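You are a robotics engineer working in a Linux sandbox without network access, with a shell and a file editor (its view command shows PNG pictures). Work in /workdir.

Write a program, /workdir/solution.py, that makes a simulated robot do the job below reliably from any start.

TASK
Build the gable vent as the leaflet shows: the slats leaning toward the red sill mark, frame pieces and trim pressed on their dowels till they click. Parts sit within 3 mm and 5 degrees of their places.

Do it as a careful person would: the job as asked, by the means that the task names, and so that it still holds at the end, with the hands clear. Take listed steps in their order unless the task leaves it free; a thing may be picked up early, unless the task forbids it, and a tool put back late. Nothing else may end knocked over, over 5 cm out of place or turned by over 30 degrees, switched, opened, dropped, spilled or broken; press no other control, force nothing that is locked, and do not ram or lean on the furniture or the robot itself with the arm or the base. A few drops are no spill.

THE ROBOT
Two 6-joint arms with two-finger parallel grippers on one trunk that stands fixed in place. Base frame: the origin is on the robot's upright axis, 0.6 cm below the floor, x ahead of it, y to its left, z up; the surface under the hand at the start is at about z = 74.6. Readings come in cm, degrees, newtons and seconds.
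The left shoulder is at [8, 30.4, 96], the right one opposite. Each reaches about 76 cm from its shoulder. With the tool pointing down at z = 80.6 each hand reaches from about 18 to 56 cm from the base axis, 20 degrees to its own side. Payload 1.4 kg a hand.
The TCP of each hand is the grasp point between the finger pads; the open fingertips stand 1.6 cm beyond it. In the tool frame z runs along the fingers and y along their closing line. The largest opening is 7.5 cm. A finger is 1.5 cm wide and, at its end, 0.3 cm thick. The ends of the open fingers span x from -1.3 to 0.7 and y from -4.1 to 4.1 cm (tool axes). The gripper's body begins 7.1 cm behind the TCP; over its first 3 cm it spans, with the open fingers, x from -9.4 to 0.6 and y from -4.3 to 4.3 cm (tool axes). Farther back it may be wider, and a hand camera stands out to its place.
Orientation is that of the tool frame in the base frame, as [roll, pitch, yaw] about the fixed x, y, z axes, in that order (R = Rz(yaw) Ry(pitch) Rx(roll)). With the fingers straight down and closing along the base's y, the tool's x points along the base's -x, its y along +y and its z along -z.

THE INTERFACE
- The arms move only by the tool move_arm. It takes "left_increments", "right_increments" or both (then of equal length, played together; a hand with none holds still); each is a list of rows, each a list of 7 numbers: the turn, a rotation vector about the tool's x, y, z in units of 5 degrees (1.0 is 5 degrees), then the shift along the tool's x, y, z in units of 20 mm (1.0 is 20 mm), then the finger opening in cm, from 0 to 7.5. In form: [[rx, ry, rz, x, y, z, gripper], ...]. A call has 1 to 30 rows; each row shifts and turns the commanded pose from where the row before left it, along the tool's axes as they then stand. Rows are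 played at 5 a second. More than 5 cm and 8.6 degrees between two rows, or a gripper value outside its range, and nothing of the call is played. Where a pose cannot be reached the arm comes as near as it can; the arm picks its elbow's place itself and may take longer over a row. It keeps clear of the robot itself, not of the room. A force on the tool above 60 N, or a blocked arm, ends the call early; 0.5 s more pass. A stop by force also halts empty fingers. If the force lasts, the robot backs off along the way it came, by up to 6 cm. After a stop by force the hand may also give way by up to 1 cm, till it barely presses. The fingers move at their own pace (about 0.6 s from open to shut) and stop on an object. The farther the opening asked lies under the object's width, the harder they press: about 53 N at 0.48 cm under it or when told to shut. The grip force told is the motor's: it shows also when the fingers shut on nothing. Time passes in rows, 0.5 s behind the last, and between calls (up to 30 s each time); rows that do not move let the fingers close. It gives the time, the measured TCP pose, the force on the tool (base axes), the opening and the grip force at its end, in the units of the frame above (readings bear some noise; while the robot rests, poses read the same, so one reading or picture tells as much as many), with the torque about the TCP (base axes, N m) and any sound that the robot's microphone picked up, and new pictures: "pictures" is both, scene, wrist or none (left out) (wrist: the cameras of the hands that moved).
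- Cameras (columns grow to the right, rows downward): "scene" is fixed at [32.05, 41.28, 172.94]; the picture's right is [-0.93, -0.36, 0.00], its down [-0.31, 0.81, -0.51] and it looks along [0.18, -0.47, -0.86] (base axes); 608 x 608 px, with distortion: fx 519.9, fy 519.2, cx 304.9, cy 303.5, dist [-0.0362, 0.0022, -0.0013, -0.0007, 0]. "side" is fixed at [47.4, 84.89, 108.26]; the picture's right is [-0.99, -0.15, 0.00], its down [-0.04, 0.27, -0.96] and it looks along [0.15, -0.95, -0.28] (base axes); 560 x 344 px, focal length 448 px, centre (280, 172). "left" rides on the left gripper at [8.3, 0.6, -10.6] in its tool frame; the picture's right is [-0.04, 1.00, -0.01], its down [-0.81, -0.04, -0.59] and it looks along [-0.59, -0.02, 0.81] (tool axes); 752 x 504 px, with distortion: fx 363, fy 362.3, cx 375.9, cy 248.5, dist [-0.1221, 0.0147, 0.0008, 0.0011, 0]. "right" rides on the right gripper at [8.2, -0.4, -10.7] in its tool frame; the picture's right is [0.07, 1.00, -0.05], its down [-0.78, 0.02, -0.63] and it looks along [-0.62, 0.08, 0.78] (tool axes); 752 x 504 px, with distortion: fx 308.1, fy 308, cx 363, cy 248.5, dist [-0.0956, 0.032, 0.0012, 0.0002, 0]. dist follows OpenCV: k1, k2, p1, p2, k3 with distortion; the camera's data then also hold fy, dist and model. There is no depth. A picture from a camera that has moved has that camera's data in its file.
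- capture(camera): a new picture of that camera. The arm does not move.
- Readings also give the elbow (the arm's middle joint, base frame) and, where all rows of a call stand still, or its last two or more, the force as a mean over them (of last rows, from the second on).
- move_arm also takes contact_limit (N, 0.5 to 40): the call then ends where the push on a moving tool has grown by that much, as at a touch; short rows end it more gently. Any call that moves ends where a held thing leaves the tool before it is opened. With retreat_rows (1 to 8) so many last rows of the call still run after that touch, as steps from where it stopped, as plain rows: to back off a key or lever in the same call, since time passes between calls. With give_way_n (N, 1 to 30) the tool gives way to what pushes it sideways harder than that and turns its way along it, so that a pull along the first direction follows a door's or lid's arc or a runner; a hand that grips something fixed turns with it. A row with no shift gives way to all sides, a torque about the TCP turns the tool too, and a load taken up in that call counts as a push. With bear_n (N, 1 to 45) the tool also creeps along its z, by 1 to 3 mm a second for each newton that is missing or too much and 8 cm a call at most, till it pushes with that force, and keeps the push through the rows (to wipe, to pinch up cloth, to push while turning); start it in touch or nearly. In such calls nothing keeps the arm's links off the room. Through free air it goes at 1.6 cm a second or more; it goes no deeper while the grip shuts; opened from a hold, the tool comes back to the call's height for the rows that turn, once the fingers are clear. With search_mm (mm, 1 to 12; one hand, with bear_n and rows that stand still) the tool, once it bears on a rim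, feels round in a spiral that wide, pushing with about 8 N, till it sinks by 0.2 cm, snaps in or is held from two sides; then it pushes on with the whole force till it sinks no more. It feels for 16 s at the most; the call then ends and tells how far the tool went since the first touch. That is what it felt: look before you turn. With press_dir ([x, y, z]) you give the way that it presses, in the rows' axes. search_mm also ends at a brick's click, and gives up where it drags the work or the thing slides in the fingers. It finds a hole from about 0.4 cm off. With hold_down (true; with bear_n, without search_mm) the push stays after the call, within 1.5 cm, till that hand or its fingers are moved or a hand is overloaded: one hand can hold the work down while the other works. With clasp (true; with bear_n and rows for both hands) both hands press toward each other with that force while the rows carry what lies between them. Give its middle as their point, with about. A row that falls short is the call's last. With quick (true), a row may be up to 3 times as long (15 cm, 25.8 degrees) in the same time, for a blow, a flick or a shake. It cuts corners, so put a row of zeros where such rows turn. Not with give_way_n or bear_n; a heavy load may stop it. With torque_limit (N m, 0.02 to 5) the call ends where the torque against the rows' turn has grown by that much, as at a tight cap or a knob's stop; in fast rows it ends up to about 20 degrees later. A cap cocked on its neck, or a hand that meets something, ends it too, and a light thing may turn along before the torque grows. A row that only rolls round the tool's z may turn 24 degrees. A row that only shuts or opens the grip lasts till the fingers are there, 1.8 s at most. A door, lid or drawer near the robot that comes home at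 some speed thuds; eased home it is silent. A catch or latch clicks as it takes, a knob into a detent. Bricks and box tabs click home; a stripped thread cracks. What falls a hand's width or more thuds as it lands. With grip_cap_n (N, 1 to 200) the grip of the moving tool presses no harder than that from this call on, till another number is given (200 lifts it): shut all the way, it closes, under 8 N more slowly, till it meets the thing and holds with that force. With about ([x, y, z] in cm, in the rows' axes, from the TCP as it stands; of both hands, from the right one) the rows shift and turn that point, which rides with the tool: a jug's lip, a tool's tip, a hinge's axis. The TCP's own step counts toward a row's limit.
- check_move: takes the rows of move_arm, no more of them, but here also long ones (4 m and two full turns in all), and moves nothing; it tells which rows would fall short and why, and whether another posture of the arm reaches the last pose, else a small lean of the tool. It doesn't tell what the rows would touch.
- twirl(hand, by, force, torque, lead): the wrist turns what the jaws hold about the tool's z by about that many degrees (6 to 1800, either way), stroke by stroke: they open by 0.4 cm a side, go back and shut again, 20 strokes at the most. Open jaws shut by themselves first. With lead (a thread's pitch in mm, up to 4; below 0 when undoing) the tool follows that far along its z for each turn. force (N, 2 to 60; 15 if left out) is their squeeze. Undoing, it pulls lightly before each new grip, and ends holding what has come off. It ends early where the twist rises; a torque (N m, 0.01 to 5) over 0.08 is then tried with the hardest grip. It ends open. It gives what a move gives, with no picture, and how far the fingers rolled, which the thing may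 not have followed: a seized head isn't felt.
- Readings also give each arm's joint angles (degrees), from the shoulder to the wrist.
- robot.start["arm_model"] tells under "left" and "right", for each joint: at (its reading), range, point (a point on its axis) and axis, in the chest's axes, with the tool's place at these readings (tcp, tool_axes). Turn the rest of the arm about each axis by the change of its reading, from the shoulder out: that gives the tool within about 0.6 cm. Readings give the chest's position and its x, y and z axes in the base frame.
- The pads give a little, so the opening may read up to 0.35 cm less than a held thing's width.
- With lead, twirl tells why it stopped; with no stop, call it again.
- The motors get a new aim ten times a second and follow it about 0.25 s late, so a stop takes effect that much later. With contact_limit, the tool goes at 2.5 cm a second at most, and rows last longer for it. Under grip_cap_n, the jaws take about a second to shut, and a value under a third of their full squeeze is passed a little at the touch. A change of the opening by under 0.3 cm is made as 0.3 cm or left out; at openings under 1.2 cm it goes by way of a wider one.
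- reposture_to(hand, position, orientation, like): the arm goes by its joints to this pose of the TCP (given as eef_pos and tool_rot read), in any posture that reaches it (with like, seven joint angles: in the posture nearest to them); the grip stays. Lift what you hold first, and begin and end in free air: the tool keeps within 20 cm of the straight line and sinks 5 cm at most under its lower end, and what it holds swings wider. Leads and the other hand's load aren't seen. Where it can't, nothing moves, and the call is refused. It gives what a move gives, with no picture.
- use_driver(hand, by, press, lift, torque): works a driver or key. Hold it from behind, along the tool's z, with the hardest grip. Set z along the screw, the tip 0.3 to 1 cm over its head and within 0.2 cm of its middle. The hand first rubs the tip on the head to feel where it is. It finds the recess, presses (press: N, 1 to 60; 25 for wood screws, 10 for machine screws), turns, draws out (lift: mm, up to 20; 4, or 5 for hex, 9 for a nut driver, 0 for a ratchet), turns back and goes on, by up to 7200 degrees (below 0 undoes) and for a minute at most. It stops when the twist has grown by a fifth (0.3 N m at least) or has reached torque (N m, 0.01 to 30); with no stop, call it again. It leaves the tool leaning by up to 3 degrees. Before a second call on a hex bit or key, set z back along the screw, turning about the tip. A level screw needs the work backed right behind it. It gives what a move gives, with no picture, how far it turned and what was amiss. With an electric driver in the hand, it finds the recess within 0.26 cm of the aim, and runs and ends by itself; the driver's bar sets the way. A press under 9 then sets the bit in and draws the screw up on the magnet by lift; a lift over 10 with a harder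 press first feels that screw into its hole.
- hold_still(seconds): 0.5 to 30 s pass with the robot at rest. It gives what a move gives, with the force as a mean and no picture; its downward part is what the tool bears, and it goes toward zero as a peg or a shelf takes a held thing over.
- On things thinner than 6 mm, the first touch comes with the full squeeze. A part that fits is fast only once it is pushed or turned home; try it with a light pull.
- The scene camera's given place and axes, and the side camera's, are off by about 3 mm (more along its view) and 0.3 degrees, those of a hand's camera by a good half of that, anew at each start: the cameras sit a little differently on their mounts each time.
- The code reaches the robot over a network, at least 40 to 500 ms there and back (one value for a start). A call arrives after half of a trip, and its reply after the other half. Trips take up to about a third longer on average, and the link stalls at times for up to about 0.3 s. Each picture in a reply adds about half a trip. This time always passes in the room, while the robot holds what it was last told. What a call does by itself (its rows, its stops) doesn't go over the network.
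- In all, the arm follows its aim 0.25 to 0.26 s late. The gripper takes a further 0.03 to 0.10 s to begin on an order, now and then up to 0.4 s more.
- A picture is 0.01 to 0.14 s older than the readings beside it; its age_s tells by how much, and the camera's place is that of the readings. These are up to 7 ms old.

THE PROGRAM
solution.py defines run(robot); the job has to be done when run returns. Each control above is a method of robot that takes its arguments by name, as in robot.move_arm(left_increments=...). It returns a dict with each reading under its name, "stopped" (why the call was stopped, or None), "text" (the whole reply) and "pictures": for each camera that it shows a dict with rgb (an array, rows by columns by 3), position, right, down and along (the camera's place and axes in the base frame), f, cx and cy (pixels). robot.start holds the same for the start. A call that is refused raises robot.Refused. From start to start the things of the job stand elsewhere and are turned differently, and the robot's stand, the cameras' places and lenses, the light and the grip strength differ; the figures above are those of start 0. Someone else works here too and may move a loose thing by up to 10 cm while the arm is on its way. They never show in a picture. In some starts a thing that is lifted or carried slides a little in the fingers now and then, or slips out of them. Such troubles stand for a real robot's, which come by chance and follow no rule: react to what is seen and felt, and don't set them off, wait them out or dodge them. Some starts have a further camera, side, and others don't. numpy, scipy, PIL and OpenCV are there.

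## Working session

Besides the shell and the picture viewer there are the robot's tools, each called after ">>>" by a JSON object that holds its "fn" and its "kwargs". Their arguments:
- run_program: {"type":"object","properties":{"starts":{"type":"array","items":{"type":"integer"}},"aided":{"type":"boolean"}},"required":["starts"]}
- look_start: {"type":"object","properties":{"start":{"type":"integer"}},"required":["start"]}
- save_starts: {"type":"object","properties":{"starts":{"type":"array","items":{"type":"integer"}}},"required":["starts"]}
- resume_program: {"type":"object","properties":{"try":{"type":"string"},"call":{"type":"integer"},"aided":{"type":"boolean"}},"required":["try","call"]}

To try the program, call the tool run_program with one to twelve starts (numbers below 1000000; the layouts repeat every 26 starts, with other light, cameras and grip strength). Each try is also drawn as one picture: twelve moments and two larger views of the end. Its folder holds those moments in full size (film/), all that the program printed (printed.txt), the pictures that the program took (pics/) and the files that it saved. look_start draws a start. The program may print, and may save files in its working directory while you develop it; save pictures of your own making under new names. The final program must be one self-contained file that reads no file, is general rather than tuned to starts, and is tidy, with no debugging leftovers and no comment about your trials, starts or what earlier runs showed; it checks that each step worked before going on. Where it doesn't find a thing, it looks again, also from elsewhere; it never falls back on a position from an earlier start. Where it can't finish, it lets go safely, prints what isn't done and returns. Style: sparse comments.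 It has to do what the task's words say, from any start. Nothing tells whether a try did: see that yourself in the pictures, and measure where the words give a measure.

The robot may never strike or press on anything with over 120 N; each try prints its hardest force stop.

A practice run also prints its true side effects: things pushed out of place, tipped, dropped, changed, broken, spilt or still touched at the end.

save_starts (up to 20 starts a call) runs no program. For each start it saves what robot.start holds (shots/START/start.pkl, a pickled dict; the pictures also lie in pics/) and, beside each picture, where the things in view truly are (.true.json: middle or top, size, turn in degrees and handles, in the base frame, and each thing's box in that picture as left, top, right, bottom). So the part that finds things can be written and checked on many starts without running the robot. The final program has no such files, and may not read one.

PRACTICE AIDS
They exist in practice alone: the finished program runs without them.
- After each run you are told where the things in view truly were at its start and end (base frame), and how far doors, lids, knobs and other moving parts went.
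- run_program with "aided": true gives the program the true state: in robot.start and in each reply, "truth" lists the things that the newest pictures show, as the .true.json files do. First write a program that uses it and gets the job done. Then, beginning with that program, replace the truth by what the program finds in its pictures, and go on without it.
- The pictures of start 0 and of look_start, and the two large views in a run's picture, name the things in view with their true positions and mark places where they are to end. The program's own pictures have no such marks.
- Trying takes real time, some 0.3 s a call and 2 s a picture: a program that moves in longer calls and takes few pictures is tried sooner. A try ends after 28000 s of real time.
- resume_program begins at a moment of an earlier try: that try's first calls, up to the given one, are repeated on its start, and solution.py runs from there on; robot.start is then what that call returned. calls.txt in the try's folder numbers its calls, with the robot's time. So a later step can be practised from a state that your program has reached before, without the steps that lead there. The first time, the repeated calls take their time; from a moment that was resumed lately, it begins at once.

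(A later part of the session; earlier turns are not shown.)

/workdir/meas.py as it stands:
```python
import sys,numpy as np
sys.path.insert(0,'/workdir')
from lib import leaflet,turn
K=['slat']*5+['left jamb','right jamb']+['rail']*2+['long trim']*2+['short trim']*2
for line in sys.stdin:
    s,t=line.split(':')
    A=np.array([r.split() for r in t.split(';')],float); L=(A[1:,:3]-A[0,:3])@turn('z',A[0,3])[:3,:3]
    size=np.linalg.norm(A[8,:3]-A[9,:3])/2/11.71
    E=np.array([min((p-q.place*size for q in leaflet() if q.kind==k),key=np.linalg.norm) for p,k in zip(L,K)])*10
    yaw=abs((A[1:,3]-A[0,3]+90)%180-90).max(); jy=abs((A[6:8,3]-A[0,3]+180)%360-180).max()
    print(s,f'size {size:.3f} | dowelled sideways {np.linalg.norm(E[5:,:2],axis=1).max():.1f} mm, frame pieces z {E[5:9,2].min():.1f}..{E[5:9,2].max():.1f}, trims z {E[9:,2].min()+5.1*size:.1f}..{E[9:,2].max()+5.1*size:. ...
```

View /workdir/runs/070_start730/film.png

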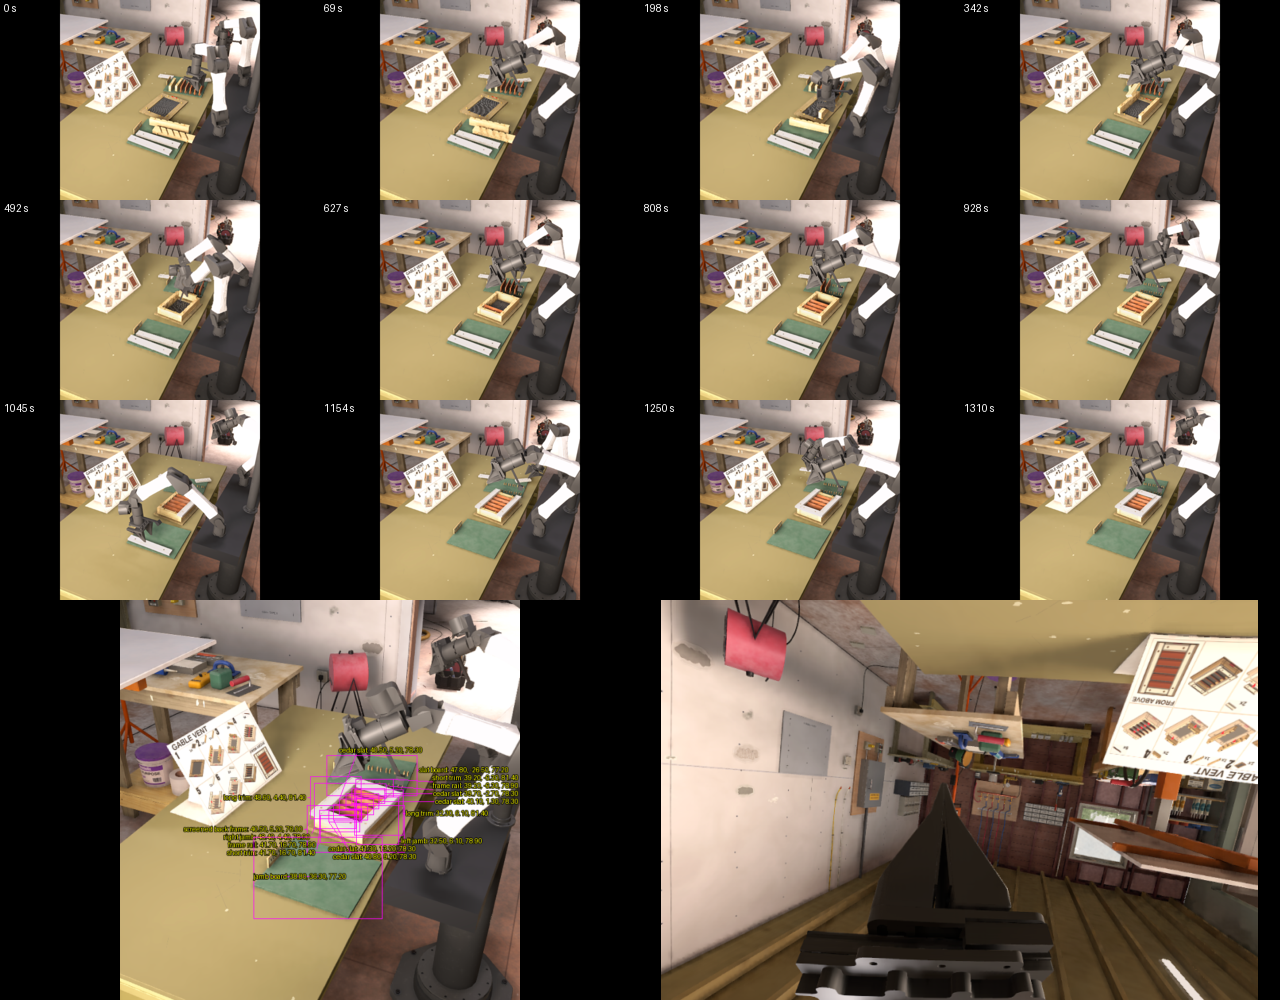

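>>> {"fn": "run_program", "kwargs": {"starts": [789,790,791,792,793,794,795,796,797,798]}}

```text
start 789: the program ran to its end; ended at 1210 s after 737 calls; force stops 0; side effects: none; picture: runs/071_start789/film.png
truly, at the start (base frame, cm): screened back frame middle [54.2, 0.6, 75.1], turned -87.0 degrees; cedar slat middle [33.3, -26.0, 77.5], turned 84.0 degrees; cedar slat middle [36.9, -26.3, 77.5], turned 84.0 degrees; cedar slat middle [40.6, -26.7, 77.5], turned -96.0 degrees; cedar slat middle [44.0, -29.6, 77.5], turned 84.0 degrees; cedar slat middle [47.9, -27.5, 77.5], turned 84.0 degrees; left jamb middle [42.6, 26.5, 77.8], turned 83.0 degrees; right jamb middle [37.2, 19.5, 77.8], turned -90.0 degrees; frame rail middle [51.8, -28.9, 77.8], turned 96.0 degrees; frame rail middle [58.9, -18.6, 75.6], turned -148.0 degrees; long trim middle [43.2, 41.7, 75.6], turned 68.0 degrees; long trim middle [42.6, 32.1, 75.6], turned 81.0 degrees; short trim middle [37.2, -42.8, 75.6], turned 97.0 degrees; short trim middle [51.1, -44.0, 75.6], turned 83.0 degrees; jamb board middle [44.5, 29.0, 76.4], turned -91.0 degrees; slat board middle [46.1, -32.0, 76.4], turned -96.0 degrees
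truly, at the end (base frame, cm): screened back frame middle [42.6, -2.1, 75.1], turned -108.0 degrees; cedar slat middle [50.6, -4.7, 77.5], turned 72.0 degrees; cedar slat middle [46.6, -3.4, 77.5], turned 72.0 degrees; cedar slat middle [42.6, -2.2, 77.5], turned -108.0 degrees; cedar slat middle [38.6, -0.9, 77.5], turned 72.0 degrees; cedar slat middle [34.7, 0.5, 77.5], turned -108.0 degrees; left jamb middle [45.2, 5.8, 78.1], turned -108.0 degrees; right jamb middle [39.9, -10.1, 78.1], turned -108.0 degrees; frame rail middle [54.1, -5.9, 78.1], turned 72.0 degrees; frame rail middle [31.1, 1.7, 78.1], turned 72.0 degrees; long trim middle [45.3, 6.1, 80.8], turned 72.0 degrees; long trim middle [39.9, -10.3, 80.8], turned 72.0 degrees; short trim middle [54.1, -5.9, 80.8], turned -109.0 degrees; short trim middle [31.1, 1.7, 80.8], turned 71.0 degrees; slat board middle [46.1, -32.0, 76.4], turned -96.0 degrees; jamb board middle [44.5, 29.0, 76.4], turned -91.0 degrees
The vent is built.

start 790: the program ran to its end; ended at 1313 s after 812 calls; force stops 0; side effects: none; picture: runs/071_start790/film.png
truly, at the start (base frame, cm): screened back frame middle [57.0, 8.3, 74.3], turned -81.0 degrees; cedar slat middle [34.8, -24.4, 76.7], turned 102.0 degrees; cedar slat middle [38.5, -23.6, 76.7], turned 102.0 degrees; cedar slat middle [42.1, -22.8, 76.7], turned 102.0 degrees; cedar slat middle [45.7, -22.0, 76.7], turned 102.0 degrees; cedar slat middle [49.4, -21.2, 76.7], turned 102.0 degrees; left jamb middle [45.1, 31.2, 77.0], turned 99.0 degrees; right jamb middle [44.3, 22.5, 77.0], turned 105.0 degrees; frame rail middle [53.0, -19.7, 77.0], turned 92.0 degrees; frame rail middle [64.7, -13.1, 74.8], turned 132.0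 degrees; long trim middle [48.2, 47.2, 74.8], turned -69.0 degrees; long trim middle [44.2, 37.2, 74.8], turned 101.0 degrees; short trim middle [44.0, -39.9, 74.8], turned -128.0 degrees; short trim middle [59.2, -37.3, 74.8], turned 85.0 degrees; jamb board middle [45.0, 35.0, 75.6], turned -81.0 degrees; slat board middle [49.0, -26.1, 75.6], turned -78.0 degrees
truly, at the end (base frame, cm): screened back frame middle [42.5, 4.0, 74.3], turned -68.0 degrees; cedar slat middle [50.3, 7.3, 76.7], turned -68.0 degrees; cedar slat middle [46.4, 5.7, 76.7], turned -68.0 degrees; cedar slat middle [42.5, 4.1, 76.7], turned 112.0 degrees; cedar slat middle [38.6, 2.5, 76.7], turned 112.0 degrees; cedar slat middle [34.8, 0.8, 76.7], turned 112.0 degrees; left jamb middle [39.3, 11.8, 77.3], turned -68.0 degrees; right jamb middle [45.7, -3.8, 77.3], turned -67.0 degrees; frame rail middle [53.8, 8.7, 77.3], turned 113.0 degrees; frame rail middle [31.2, -0.7, 77.3], turned 112.0 degrees; long trim middle [45.9, -4.1, 80.1], turned -68.0 degrees; long trim middle [39.2, 12.1, 80.1], turned 112.0 degrees; short trim middle [53.8, 8.7, 80.1], turned -68.0 degrees; short trim middle [31.2, -0.7, 80.1], turned 112.0 degrees; jamb board middle [45.0, 35.0, 75.6], turned -81.0 degrees
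no way to hand the rail over
The vent is built.

start 791: the program ran to its end; ended at 1463 s after 784 calls; force stops 0; side effects: none; picture: runs/071_start791/film.png
truly, at the start (base frame, cm): screened back frame middle [62.5, -3.8, 75.5], turned -68.0 degrees; cedar slat middle [35.6, -30.3, 77.7], turned 81.0 degrees; cedar slat middle [39.0, -30.9, 77.7], turned 81.0 degrees; cedar slat middle [42.5, -31.5, 77.7], turned 81.0 degrees; cedar slat middle [46.0, -32.0, 77.7], turned 80.0 degrees; cedar slat middle [48.5, -33.5, 77.7], turned 73.0 degrees; left jamb middle [49.2, 26.1, 78.1], turned -82.0 degrees; right jamb middle [50.5, 18.8, 78.1], turned 92.0 degrees; frame rail middle [52.1, -34.0, 78.1], turned 80.0 degrees; frame rail middle [63.8, -21.6, 75.3], turned 14.0 degrees; long trim middle [51.9, 43.0, 76.0], turned 110.0 degrees; long trim middle [47.4, 32.7, 76.0], turned 98.0 degrees; short trim middle [36.2, -45.8, 76.0], turned -104.0 degrees; short trim middle [58.0, -50.4, 76.0], turned 142.0 degrees; jamb board middle [48.0, 29.7, 76.7], turned -77.0 degrees; slat board middle [47.5, -36.8, 76.7], turned -99.0 degrees
truly, at the end (base frame, cm): screened back frame middle [40.2, -3.9, 75.5], turned -18.0 degrees; cedar slat middle [42.7, 3.7, 77.8], turned -18.0 degrees; cedar slat middle [41.5, -0.1, 77.8], turned -18.0 degrees; cedar slat middle [40.3, -3.9, 77.8], turned 162.0 degrees; cedar slat middle [39.1, -7.7, 77.8], turned -18.0 degrees; cedar slat middle [37.8, -11.5, 77.7], turned 162.0 degrees; left jamb middle [32.6, -1.5, 78.4], turned -18.0 degrees; right jamb middle [47.8, -6.3, 78.4], turned -18.0 degrees; frame rail middle [43.7, 7.2, 78.4], turned -18.0 degrees; frame rail middle [36.7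, -15.0, 78.4], turned 162.0 degrees; long trim middle [48.1, -6.4, 80.9], turned -18.0 degrees; long trim middle [32.3, -1.4, 80.9], turned -18.0 degrees; short trim middle [43.7, 7.2, 80.9], turned 162.0 degrees; short trim middle [36.7, -15.0, 80.9], turned 162.0 degrees; slat board middle [47.5, -36.8, 76.7], turned -99.0 degrees; jamb board middle [48.0, 29.7, 76.7], turned -77.0 degrees
things have moved near the short trim
the short trim slipped out of the fingers
The vent is built.

start 792: the program ran to its end; ended at 1318 s after 808 calls; force stops 0; side effects: none; picture: runs/071_start792/film.png
truly, at the start (base frame, cm): screened back frame middle [57.0, 0.3, 74.5], turned -81.0 degrees; cedar slat middle [29.7, -25.8, 76.9], turned 90.0 degrees; cedar slat middle [33.3, -25.8, 76.9], turned 90.0 degrees; cedar slat middle [37.0, -25.8, 76.9], turned 90.0 degrees; cedar slat middle [40.7, -25.9, 76.9], turned 90.0 degrees; cedar slat middle [44.3, -25.9, 76.9], turned 90.0 degrees; left jamb middle [51.2, 25.2, 77.2], turned 87.0 degrees; right jamb middle [44.5, 19.6, 77.2], turned 93.0 degrees; frame rail middle [60.4, -23.2, 75.1], turned 14.0 degrees; frame rail middle [56.6, -16.3, 74.9], turned -179.0 degrees; long trim middle [46.9, 40.4, 75.0], turned 93.0 degrees; long trim middle [46.5, 31.6, 75.0], turned -85.0 degrees; short trim middle [34.7, -42.8, 75.0], turned -154.0 degrees; short trim middle [47.5, -41.1, 75.0], turned 42.0 degrees; jamb board middle [51.9, 28.8, 75.8], turned -93.0 degrees; slat board middle [42.9, -30.5, 75.8], turned -91.0 degrees
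truly, at the end (base frame, cm): screened back frame middle [41.0, -0.2, 74.5], turned -74.0 degrees; cedar slat middle [49.0, 2.2, 76.9], turned 106.0 degrees; cedar slat middle [45.0, 1.1, 76.9], turned 106.0 degrees; cedar slat middle [41.0, -0.1, 76.9], turned 106.0 degrees; cedar slat middle [37.0, -1.3, 76.9], turned -74.0 degrees; cedar slat middle [33.1, -2.6, 76.9], turned -74.0 degrees; left jamb middle [38.7, 7.8, 77.5], turned -74.0 degrees; right jamb middle [43.4, -8.2, 77.5], turned -73.0 degrees; frame rail middle [52.6, 3.2, 77.5], turned 106.0 degrees; frame rail middle [29.5, -3.6, 77.5], turned 107.0 degrees; long trim middle [43.5, -8.4, 80.2], turned -73.0 degrees; long trim middle [38.6, 8.0, 80.2], turned -74.0 degrees; short trim middle [29.5, -3.6, 80.2], turned -74.0 degrees; short trim middle [52.6, 3.2, 80.2], turned 106.0 degrees; slat board middle [42.9, -30.6, 75.8], turned -91.0 degrees
no way to hand the left jamb over
The vent is built.

start 793: the program ran to its end; ended at 1210 s after 796 calls; force stops 0; side effects: none; picture: runs/071_start793/film.png
truly, at the start (base frame, cm): screened back frame middle [56.6, -13.7, 74.9], turned -96.0 degrees; cedar slat middle [28.1, -32.2, 77.3], turned 83.0 degrees; cedar slat middle [31.7, -32.6, 77.3], turned 83.0 degrees; cedar slat middle [35.3, -33.1, 77.3], turned 82.0 degrees; cedar slat middle [38.9, -33.5, 77.3], turned 83.0 degrees; cedar slat middle [42.5, -34.0, 77.3], turned 83.0 degrees; left jamb middle [41.9, 8.6, 77.6], turned -119.0 degrees; right jamb middle [47.4, 15.4, 77.6], turned 79.0 degrees; frame rail middle [48.6, -34.2, 77.6], turned 85.0 degrees; frame rail middle [52.7, -36.7, 77.6], turned 78.0 degrees; long trim middle [55.0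, 32.8, 75.5], turned 86.0 degrees; long trim middle [46.6, 23.2, 75.5], turned -114.0 degrees; short trim middle [30.8, -49.7, 75.5], turned -88.0 degrees; short trim middle [48.1, -51.2, 75.5], turned 81.0 degrees; slat board middle [40.6, -38.4, 76.2], turned -97.0 degrees; jamb board middle [48.0, 20.6, 76.2], turned -95.0 degrees
truly, at the end (base frame, cm): screened back frame middle [43.7, -10.7, 74.9], turned -103.0 degrees; cedar slat middle [51.7, -12.5, 77.3], turned 77.0 degrees; cedar slat middle [47.7, -11.6, 77.3], turned -103.0 degrees; cedar slat middle [43.7, -10.7, 77.3], turned 77.0 degrees; cedar slat middle [39.7, -9.8, 77.3], turned 77.0 degrees; cedar slat middle [35.8, -8.8, 77.3], turned 77.0 degrees; left jamb middle [45.6, -2.7, 77.9], turned -103.0 degrees; right jamb middle [41.9, -18.7, 77.9], turned -103.0 degrees; frame rail middle [55.3, -13.3, 77.9], turned -103.0 degrees; frame rail middle [32.1, -8.0, 77.9], turned -103.0 degrees; long trim middle [41.8, -18.9, 80.5], turned 77.0 degrees; long trim middle [45.6, -2.4, 80.5], turned -103.0 degrees; short trim middle [55.3, -13.3, 80.5], turned -103.0 degrees; short trim middle [32.1, -8.0, 80.5], turned 77.0 degrees; slat board middle [40.6, -38.4, 76.2], turned -97.0 degrees
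the long trim slipped out of the fingers
The vent is built.

start 794: the program ran to its end; ended at 1213 s after 839 calls; force stops 0; side effects: none; picture: runs/071_start794/film.png
truly, at the start (base frame, cm): screened back frame middle [60.4, -1.7, 75.9], turned -77.0 degrees; cedar slat middle [37.1, -25.0, 78.2], turned 79.0 degrees; cedar slat middle [40.6, -25.7, 78.2], turned 79.0 degrees; cedar slat middle [44.0, -26.4, 78.2], turned 79.0 degrees; cedar slat middle [47.5, -27.1, 78.2], turned 79.0 degrees; cedar slat middle [50.7, -29.0, 78.2], turned 79.0 degrees; left jamb middle [45.6, 24.5, 78.5], turned -76.0 degrees; right jamb middle [47.5, 18.4, 78.5], turned 102.0 degrees; frame rail middle [55.9, -31.2, 78.5], turned 81.0 degrees; frame rail middle [63.3, -22.8, 76.6], turned -18.0 degrees; long trim middle [44.6, 37.1, 76.4], turned 98.0 degrees; long trim middle [46.1, 31.1, 76.4], turned 100.0 degrees; short trim middle [39.5, -40.1, 76.4], turned 134.0 degrees; short trim middle [60.7, -43.7, 76.4], turned 140.0 degrees; jamb board middle [46.5, 27.1, 77.2], turned -82.0 degrees; slat board middle [48.8, -31.9, 77.2], turned -101.0 degrees
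truly, at the end (base frame, cm): screened back frame middle [41.7, -3.3, 75.9], turned -104.0 degrees; cedar slat middle [49.6, -5.2, 78.2], turned 76.0 degrees; cedar slat middle [45.7, -4.2, 78.2], turned 76.0 degrees; cedar slat middle [41.7, -3.3, 78.2], turned 76.0 degrees; cedar slat middle [37.8, -2.3, 78.2], turned 76.0 degrees; cedar slat middle [34.0, -1.2, 78.2], turned -104.0 degrees; left jamb middle [43.7, 4.5, 78.8], turned -105.0 degrees; right jamb middle [39.7, -11.1, 78.8], turned -104.0 degrees; frame rail middle [53.1, -6.2, 78.8], turned 76.0 degrees; frame rail middle [30.4, -0.4, 78.8], turned -104.0 degrees; long trim middle [43.8, 4.8, 81.4], turned 75.0 degrees; long trim middle [39.6, -11.4, 81.4], turned 76.0 degrees; short trim middle [53.1, -6.2, 81.4], turned -104.0 degrees; short trim middle [30.4, -0.4, 81.4], turned -105.0 degrees; jamb board middle [46.5, 27.1, 77.2], turned -82.0 degrees; slat board middle [48.8, -31.9, 77.2], turned -101.0 degrees
The vent is built.

start 795: the program ran to its end; ended at 1466 s after 893 calls; force stops 0; side effects: none; picture: runs/071_start795/film.png
truly, at the start (base frame, cm): screened back frame middle [61.4, -8.8, 75.8], turned 179.0 degrees; cedar slat middle [41.0, -36.1, 78.2], turned 92.0 degrees; cedar slat middle [44.8, -36.0, 78.2], turned 92.0 degrees; cedar slat middle [48.5, -35.9, 78.2], turned 92.0 degrees; cedar slat middle [52.2, -37.7, 78.2], turned 91.0 degrees; cedar slat middle [56.0, -35.7, 78.2], turned 92.0 degrees; left jamb middle [49.4, 12.5, 78.6], turned -89.0 degrees; right jamb middle [50.1, 20.4, 78.6], turned 96.0 degrees; frame rail middle [61.4, -33.9, 78.6], turned 102.0 degrees; frame rail middle [68.9, -33.8, 78.6], turned -104.0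 degrees; long trim middle [58.7, 37.5, 76.4], turned -68.0 degrees; long trim middle [47.1, 27.2, 76.4], turned -93.0 degrees; short trim middle [48.1, -49.9, 76.4], turned 179.0 degrees; short trim middle [71.5, -49.1, 76.3], turned 162.0 degrees; jamb board middle [51.5, 24.8, 77.2], turned -90.0 degrees; slat board middle [54.7, -40.5, 77.2], turned -89.0 degrees
truly, at the end (base frame, cm): screened back frame middle [43.7, -9.8, 75.8], turned 177.0 degrees; cedar slat middle [43.3, -18.2, 78.3], turned 177.0 degrees; cedar slat middle [43.5, -14.0, 78.2], turned 177.0 degrees; cedar slat middle [43.7, -9.8, 78.3], turned 177.0 degrees; cedar slat middle [43.9, -5.6, 78.2], turned 177.0 degrees; cedar slat middle [44.1, -1.4, 78.2], turned 177.0 degrees; left jamb middle [52.2, -10.2, 78.9], turned 177.0 degrees; right jamb middle [35.3, -9.4, 78.9], turned 177.0 degrees; frame rail middle [43.1, -22.1, 78.9], turned -3.0 degrees; frame rail middle [44.3, 2.5, 78.9], turned 177.0 degrees; long trim middle [35.0, -9.4, 81.6], turned 177.0 degrees; long trim middle [52.5, -10.2, 81.6], turned 177.0 degrees; short trim middle [43.1, -22.1, 81.6], turned 177.0 degrees; short trim middle [44.3, 2.5, 81.6], turned 177.0 degrees; slat board middle [54.7, -40.5, 77.2], turned -89.0 degrees
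the right arm was stopped: row 1 (row 1: joint 4 at its end (1 is at the shoulder); short by 0.7 cm and 3.0 degrees)
the right arm was stopped: row 1 (row 1: joint 4 at its end (1 is at the shoulder); short by 0.5 cm and 2.0 degrees)
The vent is built.

start 796: the program ran to its end; ended at 3115 s after 1698 calls; force stops 0; side effects: none; picture: runs/071_start796/film.png
truly, at the start (base frame, cm): screened back frame middle [51.4, -11.8, 74.4], turned -110.0 degrees; cedar slat middle [28.1, -33.5, 76.8], turned 78.0 degrees; cedar slat middle [31.7, -34.3, 76.8], turned 78.0 degrees; cedar slat middle [34.7, -37.6, 76.8], turned 80.0 degrees; cedar slat middle [39.0, -35.9, 76.8], turned 78.0 degrees; cedar slat middle [42.7, -36.7, 76.8], turned 78.0 degrees; left jamb middle [43.8, 17.1, 77.2], turned 89.0 degrees; right jamb middle [46.4, 11.2, 77.2], turned -91.0 degrees; frame rail middle [47.1, -39.6, 77.2], turned 66.0 degrees; frame rail middle [66.2, -38.2, 74.3], turned -87.0 degrees; long trim middle [46.3, 32.5, 75.0], turned 80.0 degrees; long trim middle [45.2, 24.2, 75.0], turned -99.0 degrees; short trim middle [31.0, -49.6, 75.0], turned 1.0 degrees; short trim middle [54.2, -54.5, 74.9], turned -38.0 degrees; jamb board middle [44.9, 22.0, 75.8], turned -100.0 degrees; slat board middle [40.3, -41.0, 75.8], turned -102.0 degrees
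truly, at the end (base frame, cm): screened back frame middle [41.0, -11.0, 74.4], turned -107.0 degrees; cedar slat middle [32.9, -8.6, 76.9], turned 73.0 degrees; cedar slat middle [36.9, -9.7, 76.9], turned -107.0 degrees; cedar slat middle [41.0, -10.9, 76.9], turned -107.0 degrees; cedar slat middle [45.0, -12.2, 76.9], turned 73.0 degrees; cedar slat middle [49.0, -13.5, 76.9], turned -107.0 degrees; left jamb middle [43.4, -2.9, 77.5], turned -107.0 degrees; right jamb middle [38.5, -19.0, 77.5], turned -107.0 degrees; frame rail middle [52.7, -14.6, 77.5], turned -107.0 degrees; frame rail middle [29.2, -7.4, 77.5], turned -107.0 degrees; long trim middle [43.5, -2.6, 80.2], turned 73.0 degrees; long trim middle [38.4, -19.3, 80.2], turned -107.0 degrees; short trim middle [52.7, -14.6, 80.2], turned 73.0 degrees; short trim middle [29.2, -7.4, 80.2], turned 73.0 degrees; slat board middle [40.3, -41.0, 75.8], turned -102.0 degrees; jamb board middle [44.9, 22.0, 75.8], turned -100.0 degrees
no left jamb is to be seen
the left jamb isn't where it should be
the frame has moved
the right jamb isn't where it should be
the right jamb isn't where it should be
the right jamb isn't where it should be
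things have moved near the rail
things have moved near the rail
no grasp on a rail
out of the right arm's reach
the left trim didn't click
the right trim didn't click
The vent is built.

start 797: the program ran to its end; ended at 1175 s after 769 calls; force stops 0; side effects: none; picture: runs/071_start797/film.png
truly, at the start (base frame, cm): screened back frame middle [61.1, -3.0, 74.1], turned -97.0 degrees; cedar slat middle [39.6, -28.0, 76.4], turned 84.0 degrees; cedar slat middle [43.3, -25.8, 76.4], turned 85.0 degrees; cedar slat middle [46.9, -26.1, 76.4], turned 85.0 degrees; cedar slat middle [50.4, -26.5, 76.4], turned 85.0 degrees; cedar slat middle [53.9, -26.8, 76.4], turned 85.0 degrees; left jamb middle [49.2, 23.9, 76.7], turned 96.0 degrees; right jamb middle [47.8, 16.5, 76.7], turned 101.0 degrees; frame rail middle [57.2, -28.3, 76.7], turned 80.0 degrees; frame rail middle [63.3, -21.6, 74.8], turned -89.0 degrees; long trim middle [49.9, 34.9, 74.6], turned 99.0 degrees; long trim middle [48.6, 28.6, 74.6], turned 96.0 degrees; short trim middle [44.8, -44.5, 74.4], turned 130.0 degrees; short trim middle [62.6, -44.2, 74.6], turned -84.0 degrees; jamb board middle [49.4, 25.3, 75.3], turned -84.0 degrees; slat board middle [52.2, -31.1, 75.3], turned -95.0 degrees
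truly, at the end (base frame, cm): screened back frame middle [43.9, -3.6, 74.1], turned -95.0 degrees; cedar slat middle [51.9, -4.2, 76.4], turned 85.0 degrees; cedar slat middle [47.9, -4.0, 76.4], turned 85.0 degrees; cedar slat middle [43.9, -3.5, 76.4], turned -95.0 degrees; cedar slat middle [39.9, -3.3, 76.4], turned -95.0 degrees; cedar slat middle [35.9, -2.9, 76.4], turned -95.0 degrees; left jamb middle [44.6, 4.4, 77.0], turned -95.0 degrees; right jamb middle [43.2, -11.6, 77.0], turned -95.0 degrees; frame rail middle [55.5, -4.6, 77.0], turned 85.0 degrees; frame rail middle [32.2, -2.6, 77.0], turned 85.0 degrees; long trim middle [44.6, 4.7, 79.6], turned 85.0 degrees; long trim middle [43.1, -11.9, 79.6], turned 85.0 degrees; short trim middle [32.2, -2.6, 79.6], turned -95.0 degrees; short trim middle [55.5, -4.6, 79.6], turned 85.0 degrees
The vent is built.

start 798: the program ran to its end; ended at 1464 s after 753 calls; force stops 0; side effects: none; picture: runs/071_start798/film.png
truly, at the start (base frame, cm): screened back frame middle [53.1, 2.8, 75.6], turned -98.0 degrees; cedar slat middle [34.5, -24.4, 78.0], turned 94.0 degrees; cedar slat middle [38.2, -24.2, 78.0], turned 94.0 degrees; cedar slat middle [42.0, -23.9, 78.0], turned 94.0 degrees; cedar slat middle [45.8, -23.7, 78.0], turned 94.0 degrees; cedar slat middle [49.6, -23.4, 78.0], turned 94.0 degrees; left jamb middle [43.6, 24.8, 78.4], turned 90.0 degrees; right jamb middle [44.4, 29.1, 78.4], turned 87.0 degrees; frame rail middle [54.5, -25.1, 78.4], turned 83.0 degrees; frame rail middle [61.0, -23.1, 78.4], turned 92.0 degrees; long trim middle [46.1, 44.6, 76.1], turned 83.0 degrees; long trim middle [44.7, 36.6, 76.1], turned 85.0 degrees; short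 trim middle [47.7, -40.0, 76.1], turned -2.0 degrees; short trim middle [60.3, -39.0, 76.1], turned 78.0 degrees; slat board middle [48.5, -28.3, 76.9], turned -86.0 degrees; jamb board middle [45.4, 33.9, 76.9], turned -97.0 degrees
truly, at the end (base frame, cm): screened back frame middle [41.8, 1.5, 75.6], turned -70.0 degrees; cedar slat middle [49.9, 4.4, 78.0], turned 110.0 degrees; cedar slat middle [45.8, 3.1, 78.0], turned 110.0 degrees; cedar slat middle [41.8, 1.6, 78.0], turned -70.0 degrees; cedar slat middle [37.8, 0.1, 78.0], turned -70.0 degrees; cedar slat middle [33.7, -1.3, 78.0], turned -70.0 degrees; left jamb middle [38.9, 9.6, 78.7], turned -70.0 degrees; right jamb middle [44.7, -6.6, 78.7], turned -70.0 degrees; frame rail middle [53.5, 5.7, 78.7], turned 110.0 degrees; frame rail middle [30.1, -2.7, 78.7], turned -70.0 degrees; long trim middle [44.8, -6.8, 81.4], turned -70.0 degrees; long trim middle [38.8, 9.9, 81.4], turned 110.0 degrees; short trim middle [30.1, -2.7, 81.4], turned 110.0 degrees; short trim middle [53.5, 5.7, 81.4], turned 110.0 degrees; jamb board middle [45.4, 33.9, 76.9], turned -97.0 degrees; slat board middle [48.5, -28.3, 76.9], turned -86.0 degrees
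The vent is built.
```

```bash
cd /workdir && md5sum solution.py final_070.txt && python3 meas.py <<'EOF'
789:42.6 -2.1 75.1 -108;50.6 -4.7 77.5 72;46.6 -3.4 77.5 72;42.6 -2.2 77.5 -108;38.6 -0.9 77.5 72;34.7 0.5 77.5 -108;45.2 5.8 78.1 -108;39.9 -10.1 78.1 -108;54.1 -5.9 78.1 72;31.1 1.7 78.1 72;45.3 6.1 80.8 72;39.9 -10.3 80.8 72;54.1 -5.9 80.8 -109;31.1 1.7 80.8 71
790:42.5 4 74.3 -68;50.3 7.3 76.7 -68;46.4 5.7 76.7 -68;42.5 4.1 76.7 112;38.6 2.5 76.7 112;34.8 0.8 76.7 112;39.3 11.8 77.3 -68;45.7 -3.8 77.3 -67;53.8 8.7 77.3 113;31.2 -0.7 77.3 112;45.9 -4.1 80.1 -68;39.2 12.1 80.1 112;53.8 8.7 80.1 -68;31.2 -0.7 80.1 112
791:40.2 -3.9 75.5 -18;42.7 3.7 77.8 -18;41.5 -0.1 77.8 -18;40.3 -3.9 77.8 162;39.1 -7.7 77.8 -18;37.8 -11.5 77.7 162;32.6 -1.5 78.4 -18;47.8 -6.3 78.4 -18;43.7 7.2 78.4 -18;36.7 -15 78.4 162;48.1 -6.4 80.9 -18;32.3 -1.4 80.9 -18;43.7 7.2 80.9 162;36.7 -15 80.9 162
792:41 -0.2 74.5 -74;49 2.2 76.9 106;45 1.1 76.9 106;41 -0.1 76.9 106;37 -1.3 76.9 -74;33.1 -2.6 76.9 -74;38.7 7.8 77.5 -74;43.4 -8.2 77.5 -73;52.6 3.2 77.5 106;29.5 -3.6 77.5 107;43.5 -8.4 80.2 -73;38.6 8 80.2 -74;29.5 -3.6 80.2 -74;52.6 3.2 80.2 106
793:43.7 -10.7 74.9 -103;51.7 -12.5 77.3 77;47.7 -11.6 77.3 -103;43.7 -10.7 77.3 77;39.7 -9.8 77.3 77;35.8 -8.8 77.3 77;45.6 -2.7 77.9 -103;41.9 -18.7 77.9 -103;55.3 -13.3 77.9 -103;32.1 -8 77.9 -103;41.8 -18.9 80.5 77;45.6 -2.4 80.5 -103;55.3 -13.3 80.5 -103;32.1 -8 80.5 77
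794:41.7 -3.3 75.9 -104;49.6 -5.2 78.2 76;45.7 -4.2 78.2 76;41.7 -3.3 78.2 76;37.8 -2.3 78.2 76;34 -1.2 78.2 -104;43.7 4.5 78.8 -105;39.7 -11.1 78.8 -104;53.1 -6.2 78.8 76;30.4 -0.4 78.8 -104;43.8 4.8 81.4 75;39.6 -11.4 81.4 76;53.1 -6.2 81.4 -104;30.4 -0.4 81.4 -105
795:43.7 -9.8 75.8 177;43.3 -18.2 78.3 177;43.5 -14 78.2 177;43.7 -9.8 78.3 177;43.9 -5.6 78.2 177;44.1 -1.4 78.2 177;52.2 -10.2 78.9 177;35.3 -9.4 78.9 177;43.1 -22.1 78.9 -3;44.3 2.5 78.9 177;35 -9.4 81.6 177;52.5 -10.2 81.6 177;43.1 -22.1 81.6 177;44.3 2.5 81.6 177
796:41 -11 74.4 -107;32.9 -8.6 76.9 73;36.9 -9.7 76.9 -107;41 -10.9 76.9 -107;45 -12.2 76.9 73;49 -13.5 76.9 -107;43.4 -2.9 77.5 -107;38.5 -19 77.5 -107;52.7 -14.6 77.5 -107;29.2 -7.4 77.5 -107;43.5 -2.6 80.2 73;38.4 -19.3 80.2 -107;52.7 -14.6 80.2 73;29.2 -7.4 80.2 73
797:43.9 -3.6 74.1 -95;51.9 -4.2 76.4 85;47.9 -4 76.4 85;43.9 -3.5 76.4 -95;39.9 -3.3 76.4 -95;35.9 -2.9 76.4 -95;44.6 4.4 77 -95;43.2 -11.6 77 -95;55.5 -4.6 77 85;32.2 -2.6 77 85;44.6 4.7 79.6 85;43.1 -11.9 79.6 85;32.2 -2.6 79.6 -95;55.5 -4.6 79.6 85
798:41.8 1.5 75.6 -70;49.9 4.4 78 110;45.8 3.1 78 110;41.8 1.6 78 -70;37.8 0.1 78 -70;33.7 -1.3 78 -70;38.9 9.6 78.7 -70;44.7 -6.6 78.7 -70;53.5 5.7 78.7 110;30.1 -2.7 78.7 -70;44.8 -6.8 81.4 -70;38.8 9.9 81.4 110;30.1 -2.7 81.4 110;53.5 5.7 81.4 110
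EOF
ls runs/071_start796/pics/*.png | wc -l; ls runs/071_start796/film; cat pv
```

```text
dc11559f03a513fff0666e1e1b499cce  solution.py
dc11559f03a513fff0666e1e1b499cce  final_070.txt
789 size 1.034 | dowelled sideways 1.7 mm, frame pieces z 0.2..0.2, trims z 0.9..0.9 | slats sideways 1.0, z -0.5..-0.5 | yaw 1 jamb yaw 0
790 size 1.045 | dowelled sideways 1.5 mm, frame pieces z -0.1..-0.1, trims z 1.4..1.4 | slats sideways 1.5, z -0.8..-0.8 | yaw 1 jamb yaw 1
791 size 0.994 | dowelled sideways 1.0 mm, frame pieces z 0.4..0.4, trims z 0.1..0.1 | slats sideways 1.4, z -1.6..-0.6 | yaw 0 jamb yaw 0
792 size 1.028 | dowelled sideways 1.4 mm, frame pieces z 0.4..0.4, trims z 1.3..1.3 | slats sideways 1.6, z -0.4..-0.4 | yaw 1 jamb yaw 1
793 size 1.016 | dowelled sideways 0.8 mm, frame pieces z 0.7..0.7, trims z 0.9..0.9 | slats sideways 0.9, z -0.1..-0.1 | yaw 0 jamb yaw 0
794 size 1.000 | dowelled sideways 0.9 mm, frame pieces z 0.2..0.2, trims z 0.8..0.8 | slats sideways 1.9, z -0.7..-0.7 | yaw 1 jamb yaw 1
795 size 1.052 | dowelled sideways 0.9 mm, frame pieces z 0.7..0.7, trims z 1.0..1.0 | slats sideways 0.7, z -0.9..0.1 | yaw 0 jamb yaw 0
796 size 1.049 | dowelled sideways 0.8 mm, frame pieces z 0.8..0.8, trims z 1.1..1.1 | slats sideways 1.0, z 0.1..0.1 | yaw 0 jamb yaw 0
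797 size 0.999 | dowelled sideways 0.8 mm, frame pieces z 0.2..0.2, trims z 0.9..0.9 | slats sideways 1.0, z -0.7..-0.7 | yaw 0 jamb yaw 0
798 size 1.062 | dowelled sideways 1.0 mm, frame pieces z 0.4..0.4, trims z 0.5..0.5 | slats sideways 1.4, z -1.2..-1.2 | yaw 0 jamb yaw 0
496
00_0s.png
01_299s.png
02_1248s.png
03_1628s.png
04_1918s.png
05_2144s.png
06_2390s.png
07_2544s.png
08_2797s.png
09_2902s.png
10_3083s.png
11_3115s.png
#!/usr/bin/env python3
# ./pv RUN START cols scale [crop x0,y0,x1,y1] names... (pics of a plain run; 's:a-b' = all scene pics in a range)
import sys,glob,cv2,numpy as np,os
run,s,cols,sc,*names=sys.argv[1:];d=f'/workdir/runs/{run}_start{s}/pics/';crop=None
if ',' in names[0]: crop=list(map(int,names.pop(0).split(',')))
F=sorted(glob.glob(d+'*.png'),key=lambda f:int(os.path.basename(f).split('_')[0]));num=lambda f:int(os.path.basename(f).split('_')[0]);fs=[]
for n in names:
    if ':' in n: c,r=n.split(':');a,b=map(int,r.split('-'));fs+=[f for f in F if a<=num(f)<=b and f.split('_')[-1][0] in c and 'side' not in f]
    else: fs+=[f for f in F if num(f)==int(n)]
ims=[]
for f in fs:
    im=cv2.imread(f)
    if crop: im=im[crop[1]:crop[3],crop[0]:crop[2]]
    im=cv2.resize(im,None,fx=float(sc),fy=float(sc),interpolation=cv2.INTER_AREA if float(sc)<1 else cv2.INTER_CUBIC);cv2.putText(im,os.path.basename(f)[:-4],(3,14),0,.5,(0,255,255),1);ims.append(im)
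h,w=max(i.shape[0] for i in ims),max(i.shape[1] for i in ims);c=int(cols);M=np.zeros((h*-(-len(ims)//c),w*c,3),np.uint8)
for k,i in enumerate(ims): M[k//c*h:k//c*h+i.shape[0],k%c*w:k%c*w+i.shape[1]]=i
cv2.imwrite('/workdir/v/m.png',M);print(len(ims),M.shape)
```

View /workdir/runs/071_start796/film.png

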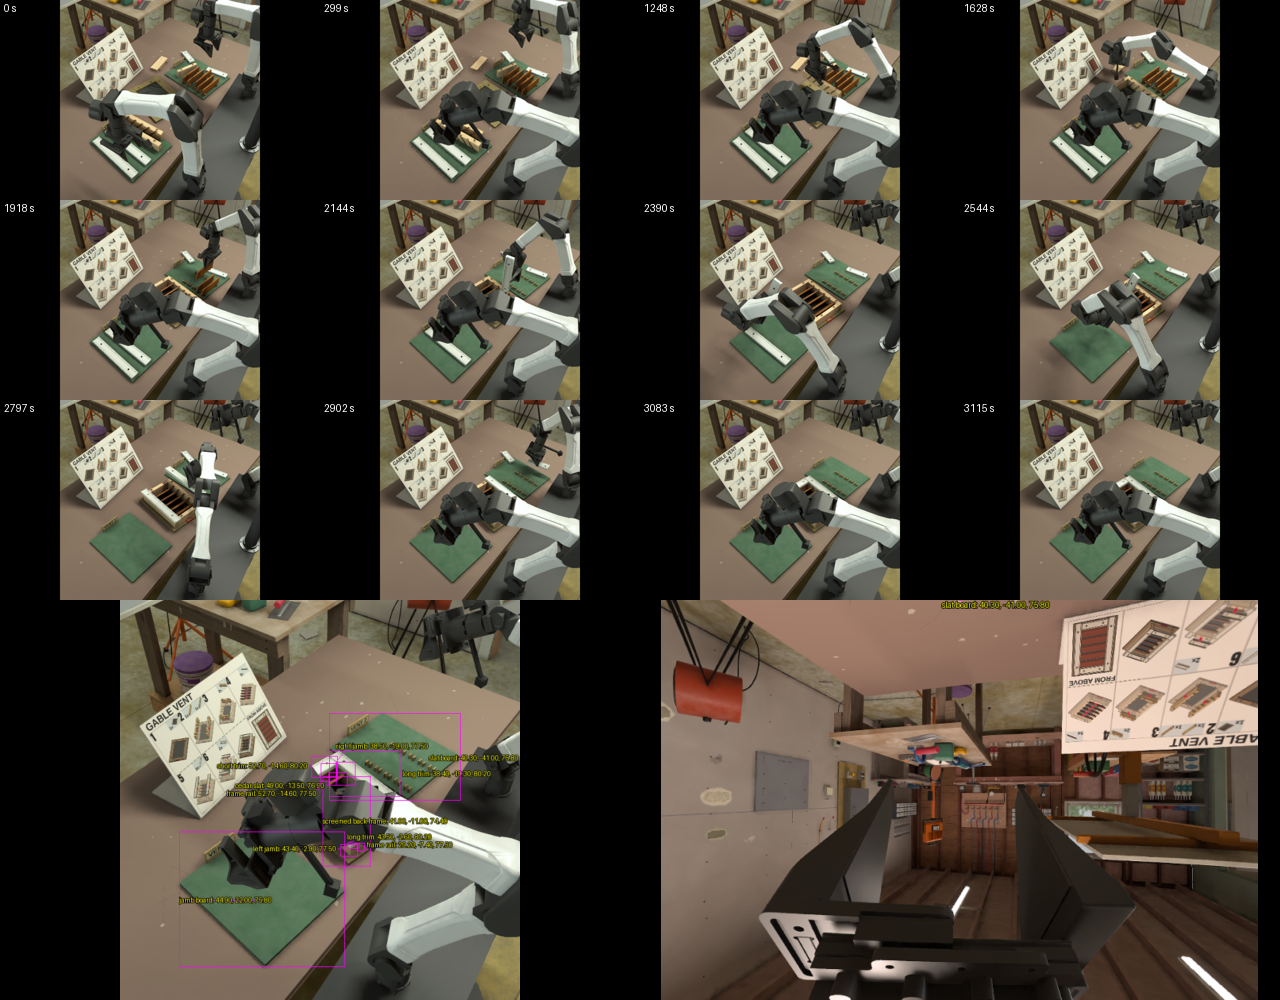

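```bash
cd /workdir && head -3 runs/071_start796/calls.txt | cut -c1-200; grep -ci "snap\|click" runs/071_start*/calls.txt; grep -n "didn't click" -B32 -A6 solution.py | cut -c1-150; ls runs/071_start796/pics/*.png | sort -t/ -k4 -n | tail -8; ./pv 071 796 3 0.6 lrs:487-500
```

```text
1 3.0 s move_arm
2 6.0 s move_arm
3 7.0 s hold_still
runs/071_start789/calls.txt:0
runs/071_start790/calls.txt:0
runs/071_start791/calls.txt:0
runs/071_start792/calls.txt:0
runs/071_start793/calls.txt:0
runs/071_start794/calls.txt:0
runs/071_start795/calls.txt:0
runs/071_start796/calls.txt:0
runs/071_start797/calls.txt:0
runs/071_start798/calls.txt:0
2518-            self.push(arm, [fitting.tool(start + (goal - start) * s) for s in share],
2519-                      np.outer(wriggle, upper_side) - np.outer(share * (0.5 + attempt / 3), fitting.up), fitting.ends.mean(0))
2520-            start = np.clip(fitting.heights().mean(), end, fitting.top)
2521-            if goal == end or start > goal + 0.7:
2522-                break
2523-        dragged = abs(fitting.offsets()[:, 0].mean())
2524-        self.world.frame.doubt((0, 0, dragged), (0.7 * dragged, 0.7 * dragged, 0))
2525-        self.push(arm, [fitting.tool(start)] * 2, np.zeros((2, 3)), Z)
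2526-
2527-    def secure(self, fitting):
2528-        """Presses a part home: till it clicks or, a slat, till it is seen to be down."""
2529-        part, frame = fitting.part, self.world.frame
2530-        (centre, half), holes = part.shape.boxes[0], part.shape.holes
2531-        span = holes[0] if fitting.pins else 0.6 * half * Y
2532-        presses = [(0, 52), (1, 36), (-1, 36), (0, 60)]
2533-        while not self.clicked:
2534-            self.check(part, 0.5)
2535-            if not presses or not fitting.pins and fitting.heights().max() < 0.25:
2536-                break
2537-            share, most = presses.pop(0)
2538-            place = span * (1, share, 0) + (centre + half) * Z
2539-            self.press(fitting, place, range(12, most + 1, 8) if fitting.pins else (3, most / 6))
2540-            part.doubt((1, 0.2, 0), (0, 0, 0.2))
2541-        if not fitting.pins:
2542-            if fitting.heights().max() > 0.5:
2543-                raise Mishap(f"{fitting.seat.name} isn't down", part.middle)
2544-            part.put(fitting.pose(0), (0.3, 2, 0.3), 0.08, frame)
2545-        elif self.clicked:
2546-            part.put(fitting.pose(0), 0.15, 0.03, frame)
2547-        else:
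2548-            if "trim" in part.kind:  # its two faces look much alike, and it only clicks with the beads up
2549-                part.put(part.pose @ turn("y", 180), 1, 0.1)
2550:            raise Mishap(f"the {fitting.seat.name} didn't click", part.middle)
2551-        part.fixed, fitting.seat.part = True, part
2552-
2553-    def press(self, fitting, place, forces):
2554-        part = fitting.part
2555-        arm, tool, point = self.poise(part, place, forces[-1] * 0.7)
2556-        if not fitting.entered():
runs/071_start796/pics/1719_right.png
runs/071_start796/pics/1722_right.png
runs/071_start796/pics/1726_scene.png
runs/071_start796/pics/1728_scene.png
runs/071_start796/pics/1731_left.png
runs/071_start796/pics/1734_left.png
runs/071_start796/pics/1738_right.png
runs/071_start796/pics/1741_right.png
4 (604, 1353, 3)
```

View /workdir/v/m.png

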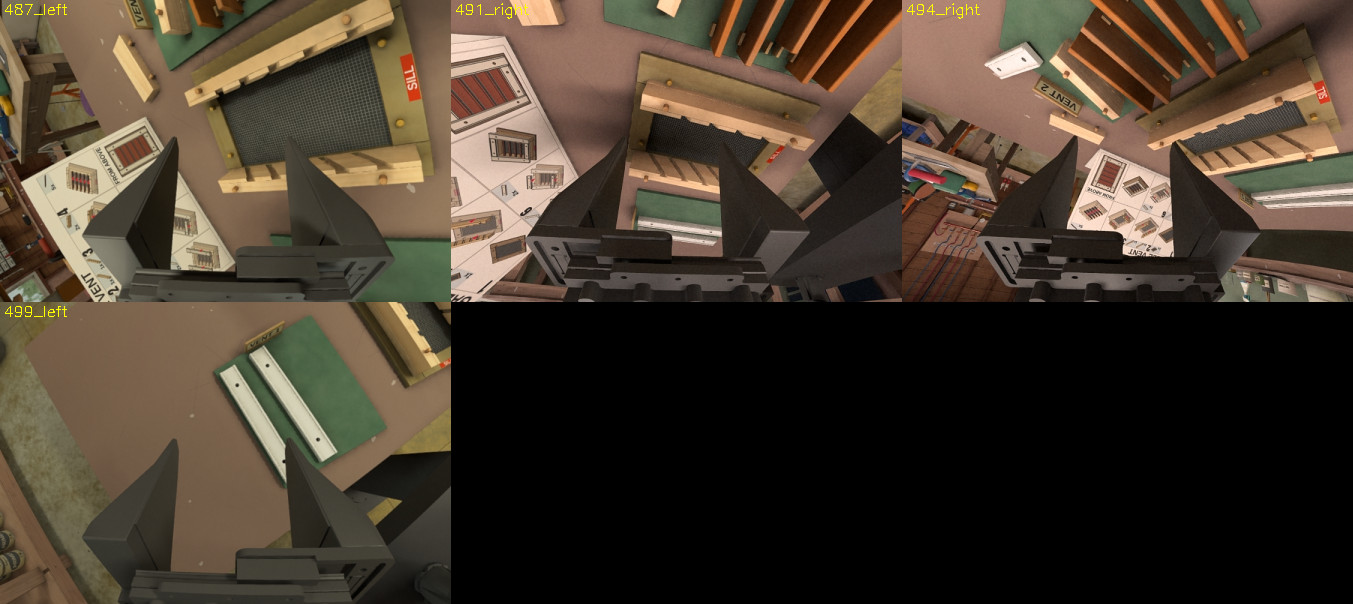

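```bash
cd /workdir && ./pv 071 796 2 1.0 lr:1730-1745
```

```text
4 (1008, 1504, 3)
```

View /workdir/v/m.png

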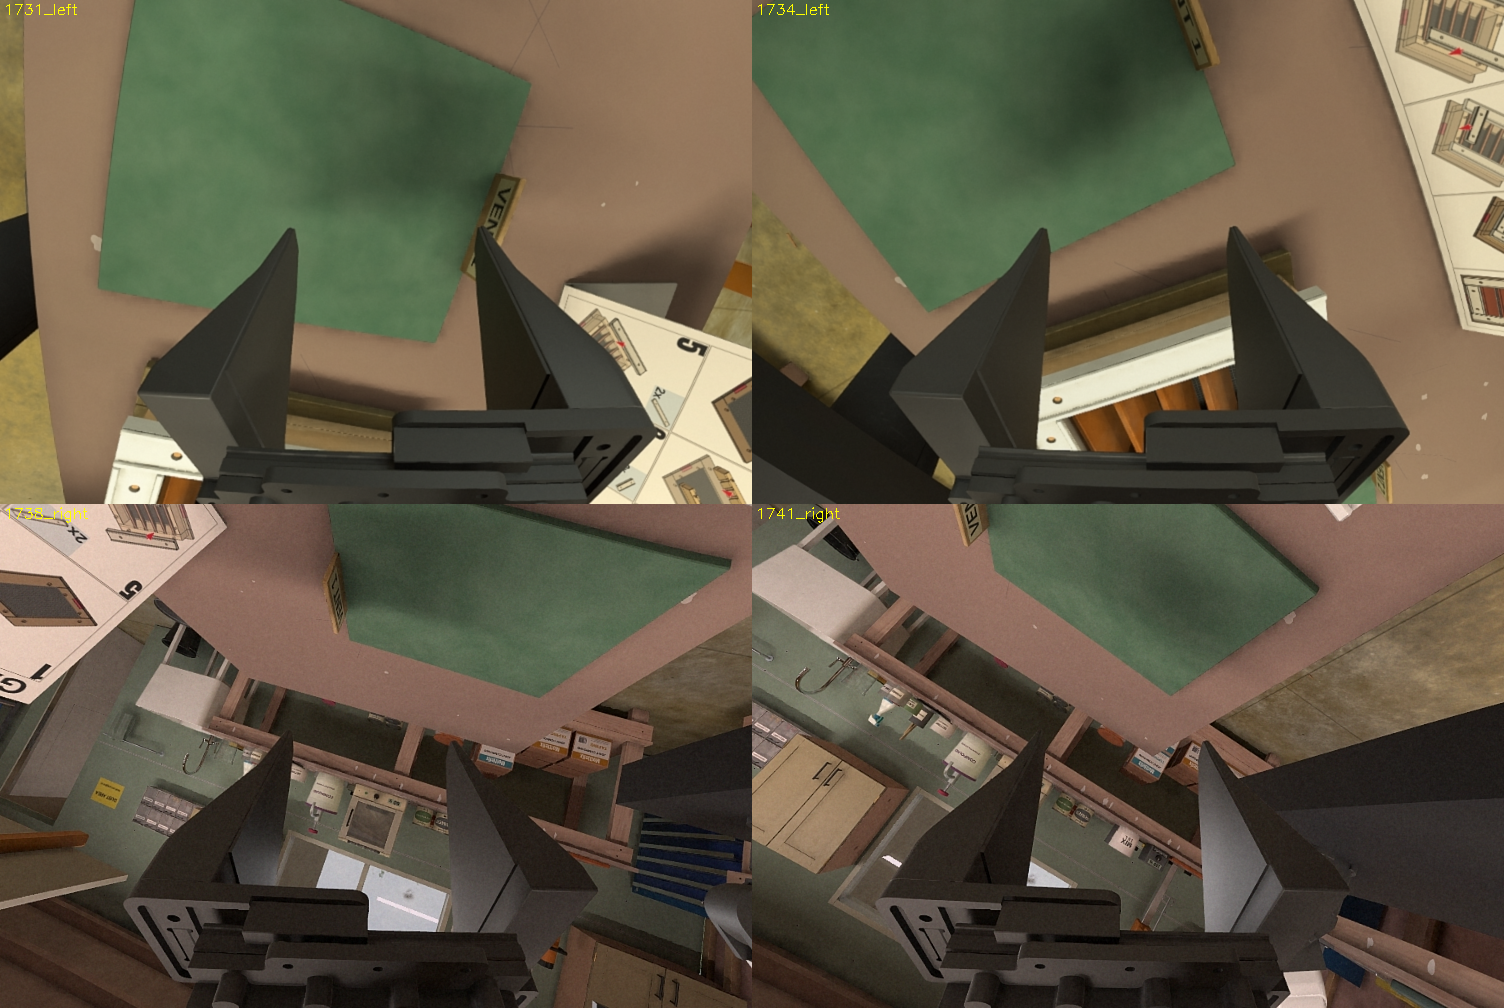

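```bash
cd /workdir && ./pv 071 796 2 1.0 lr:1708-1724; grep -n "open(\|import \|print(\|truth" solution.py; grep -c "#" solution.py; grep -n -i "start [0-9]\|trial\|debug\|earlier run" solution.py; python3 -m py_compile solution.py && echo compiles
```

```text
4 (1008, 1504, 3)
2:import contextlib
3:import copy
4:import itertools
6:import cv2
7:import numpy as np
8:from scipy.ndimage import grey_erosion
9:from scipy.spatial.transform import Rotation
2173:                print("Not done: putting a board back;", mishap)
2189:                print(mishap := error)
2574:            print(mishap)
2583:                print(error)
2591:        print("Stopping:", error)
2594:    print("Not done: " + ", ".join(missing) if missing else "The vent is built.")
34
compiles
```

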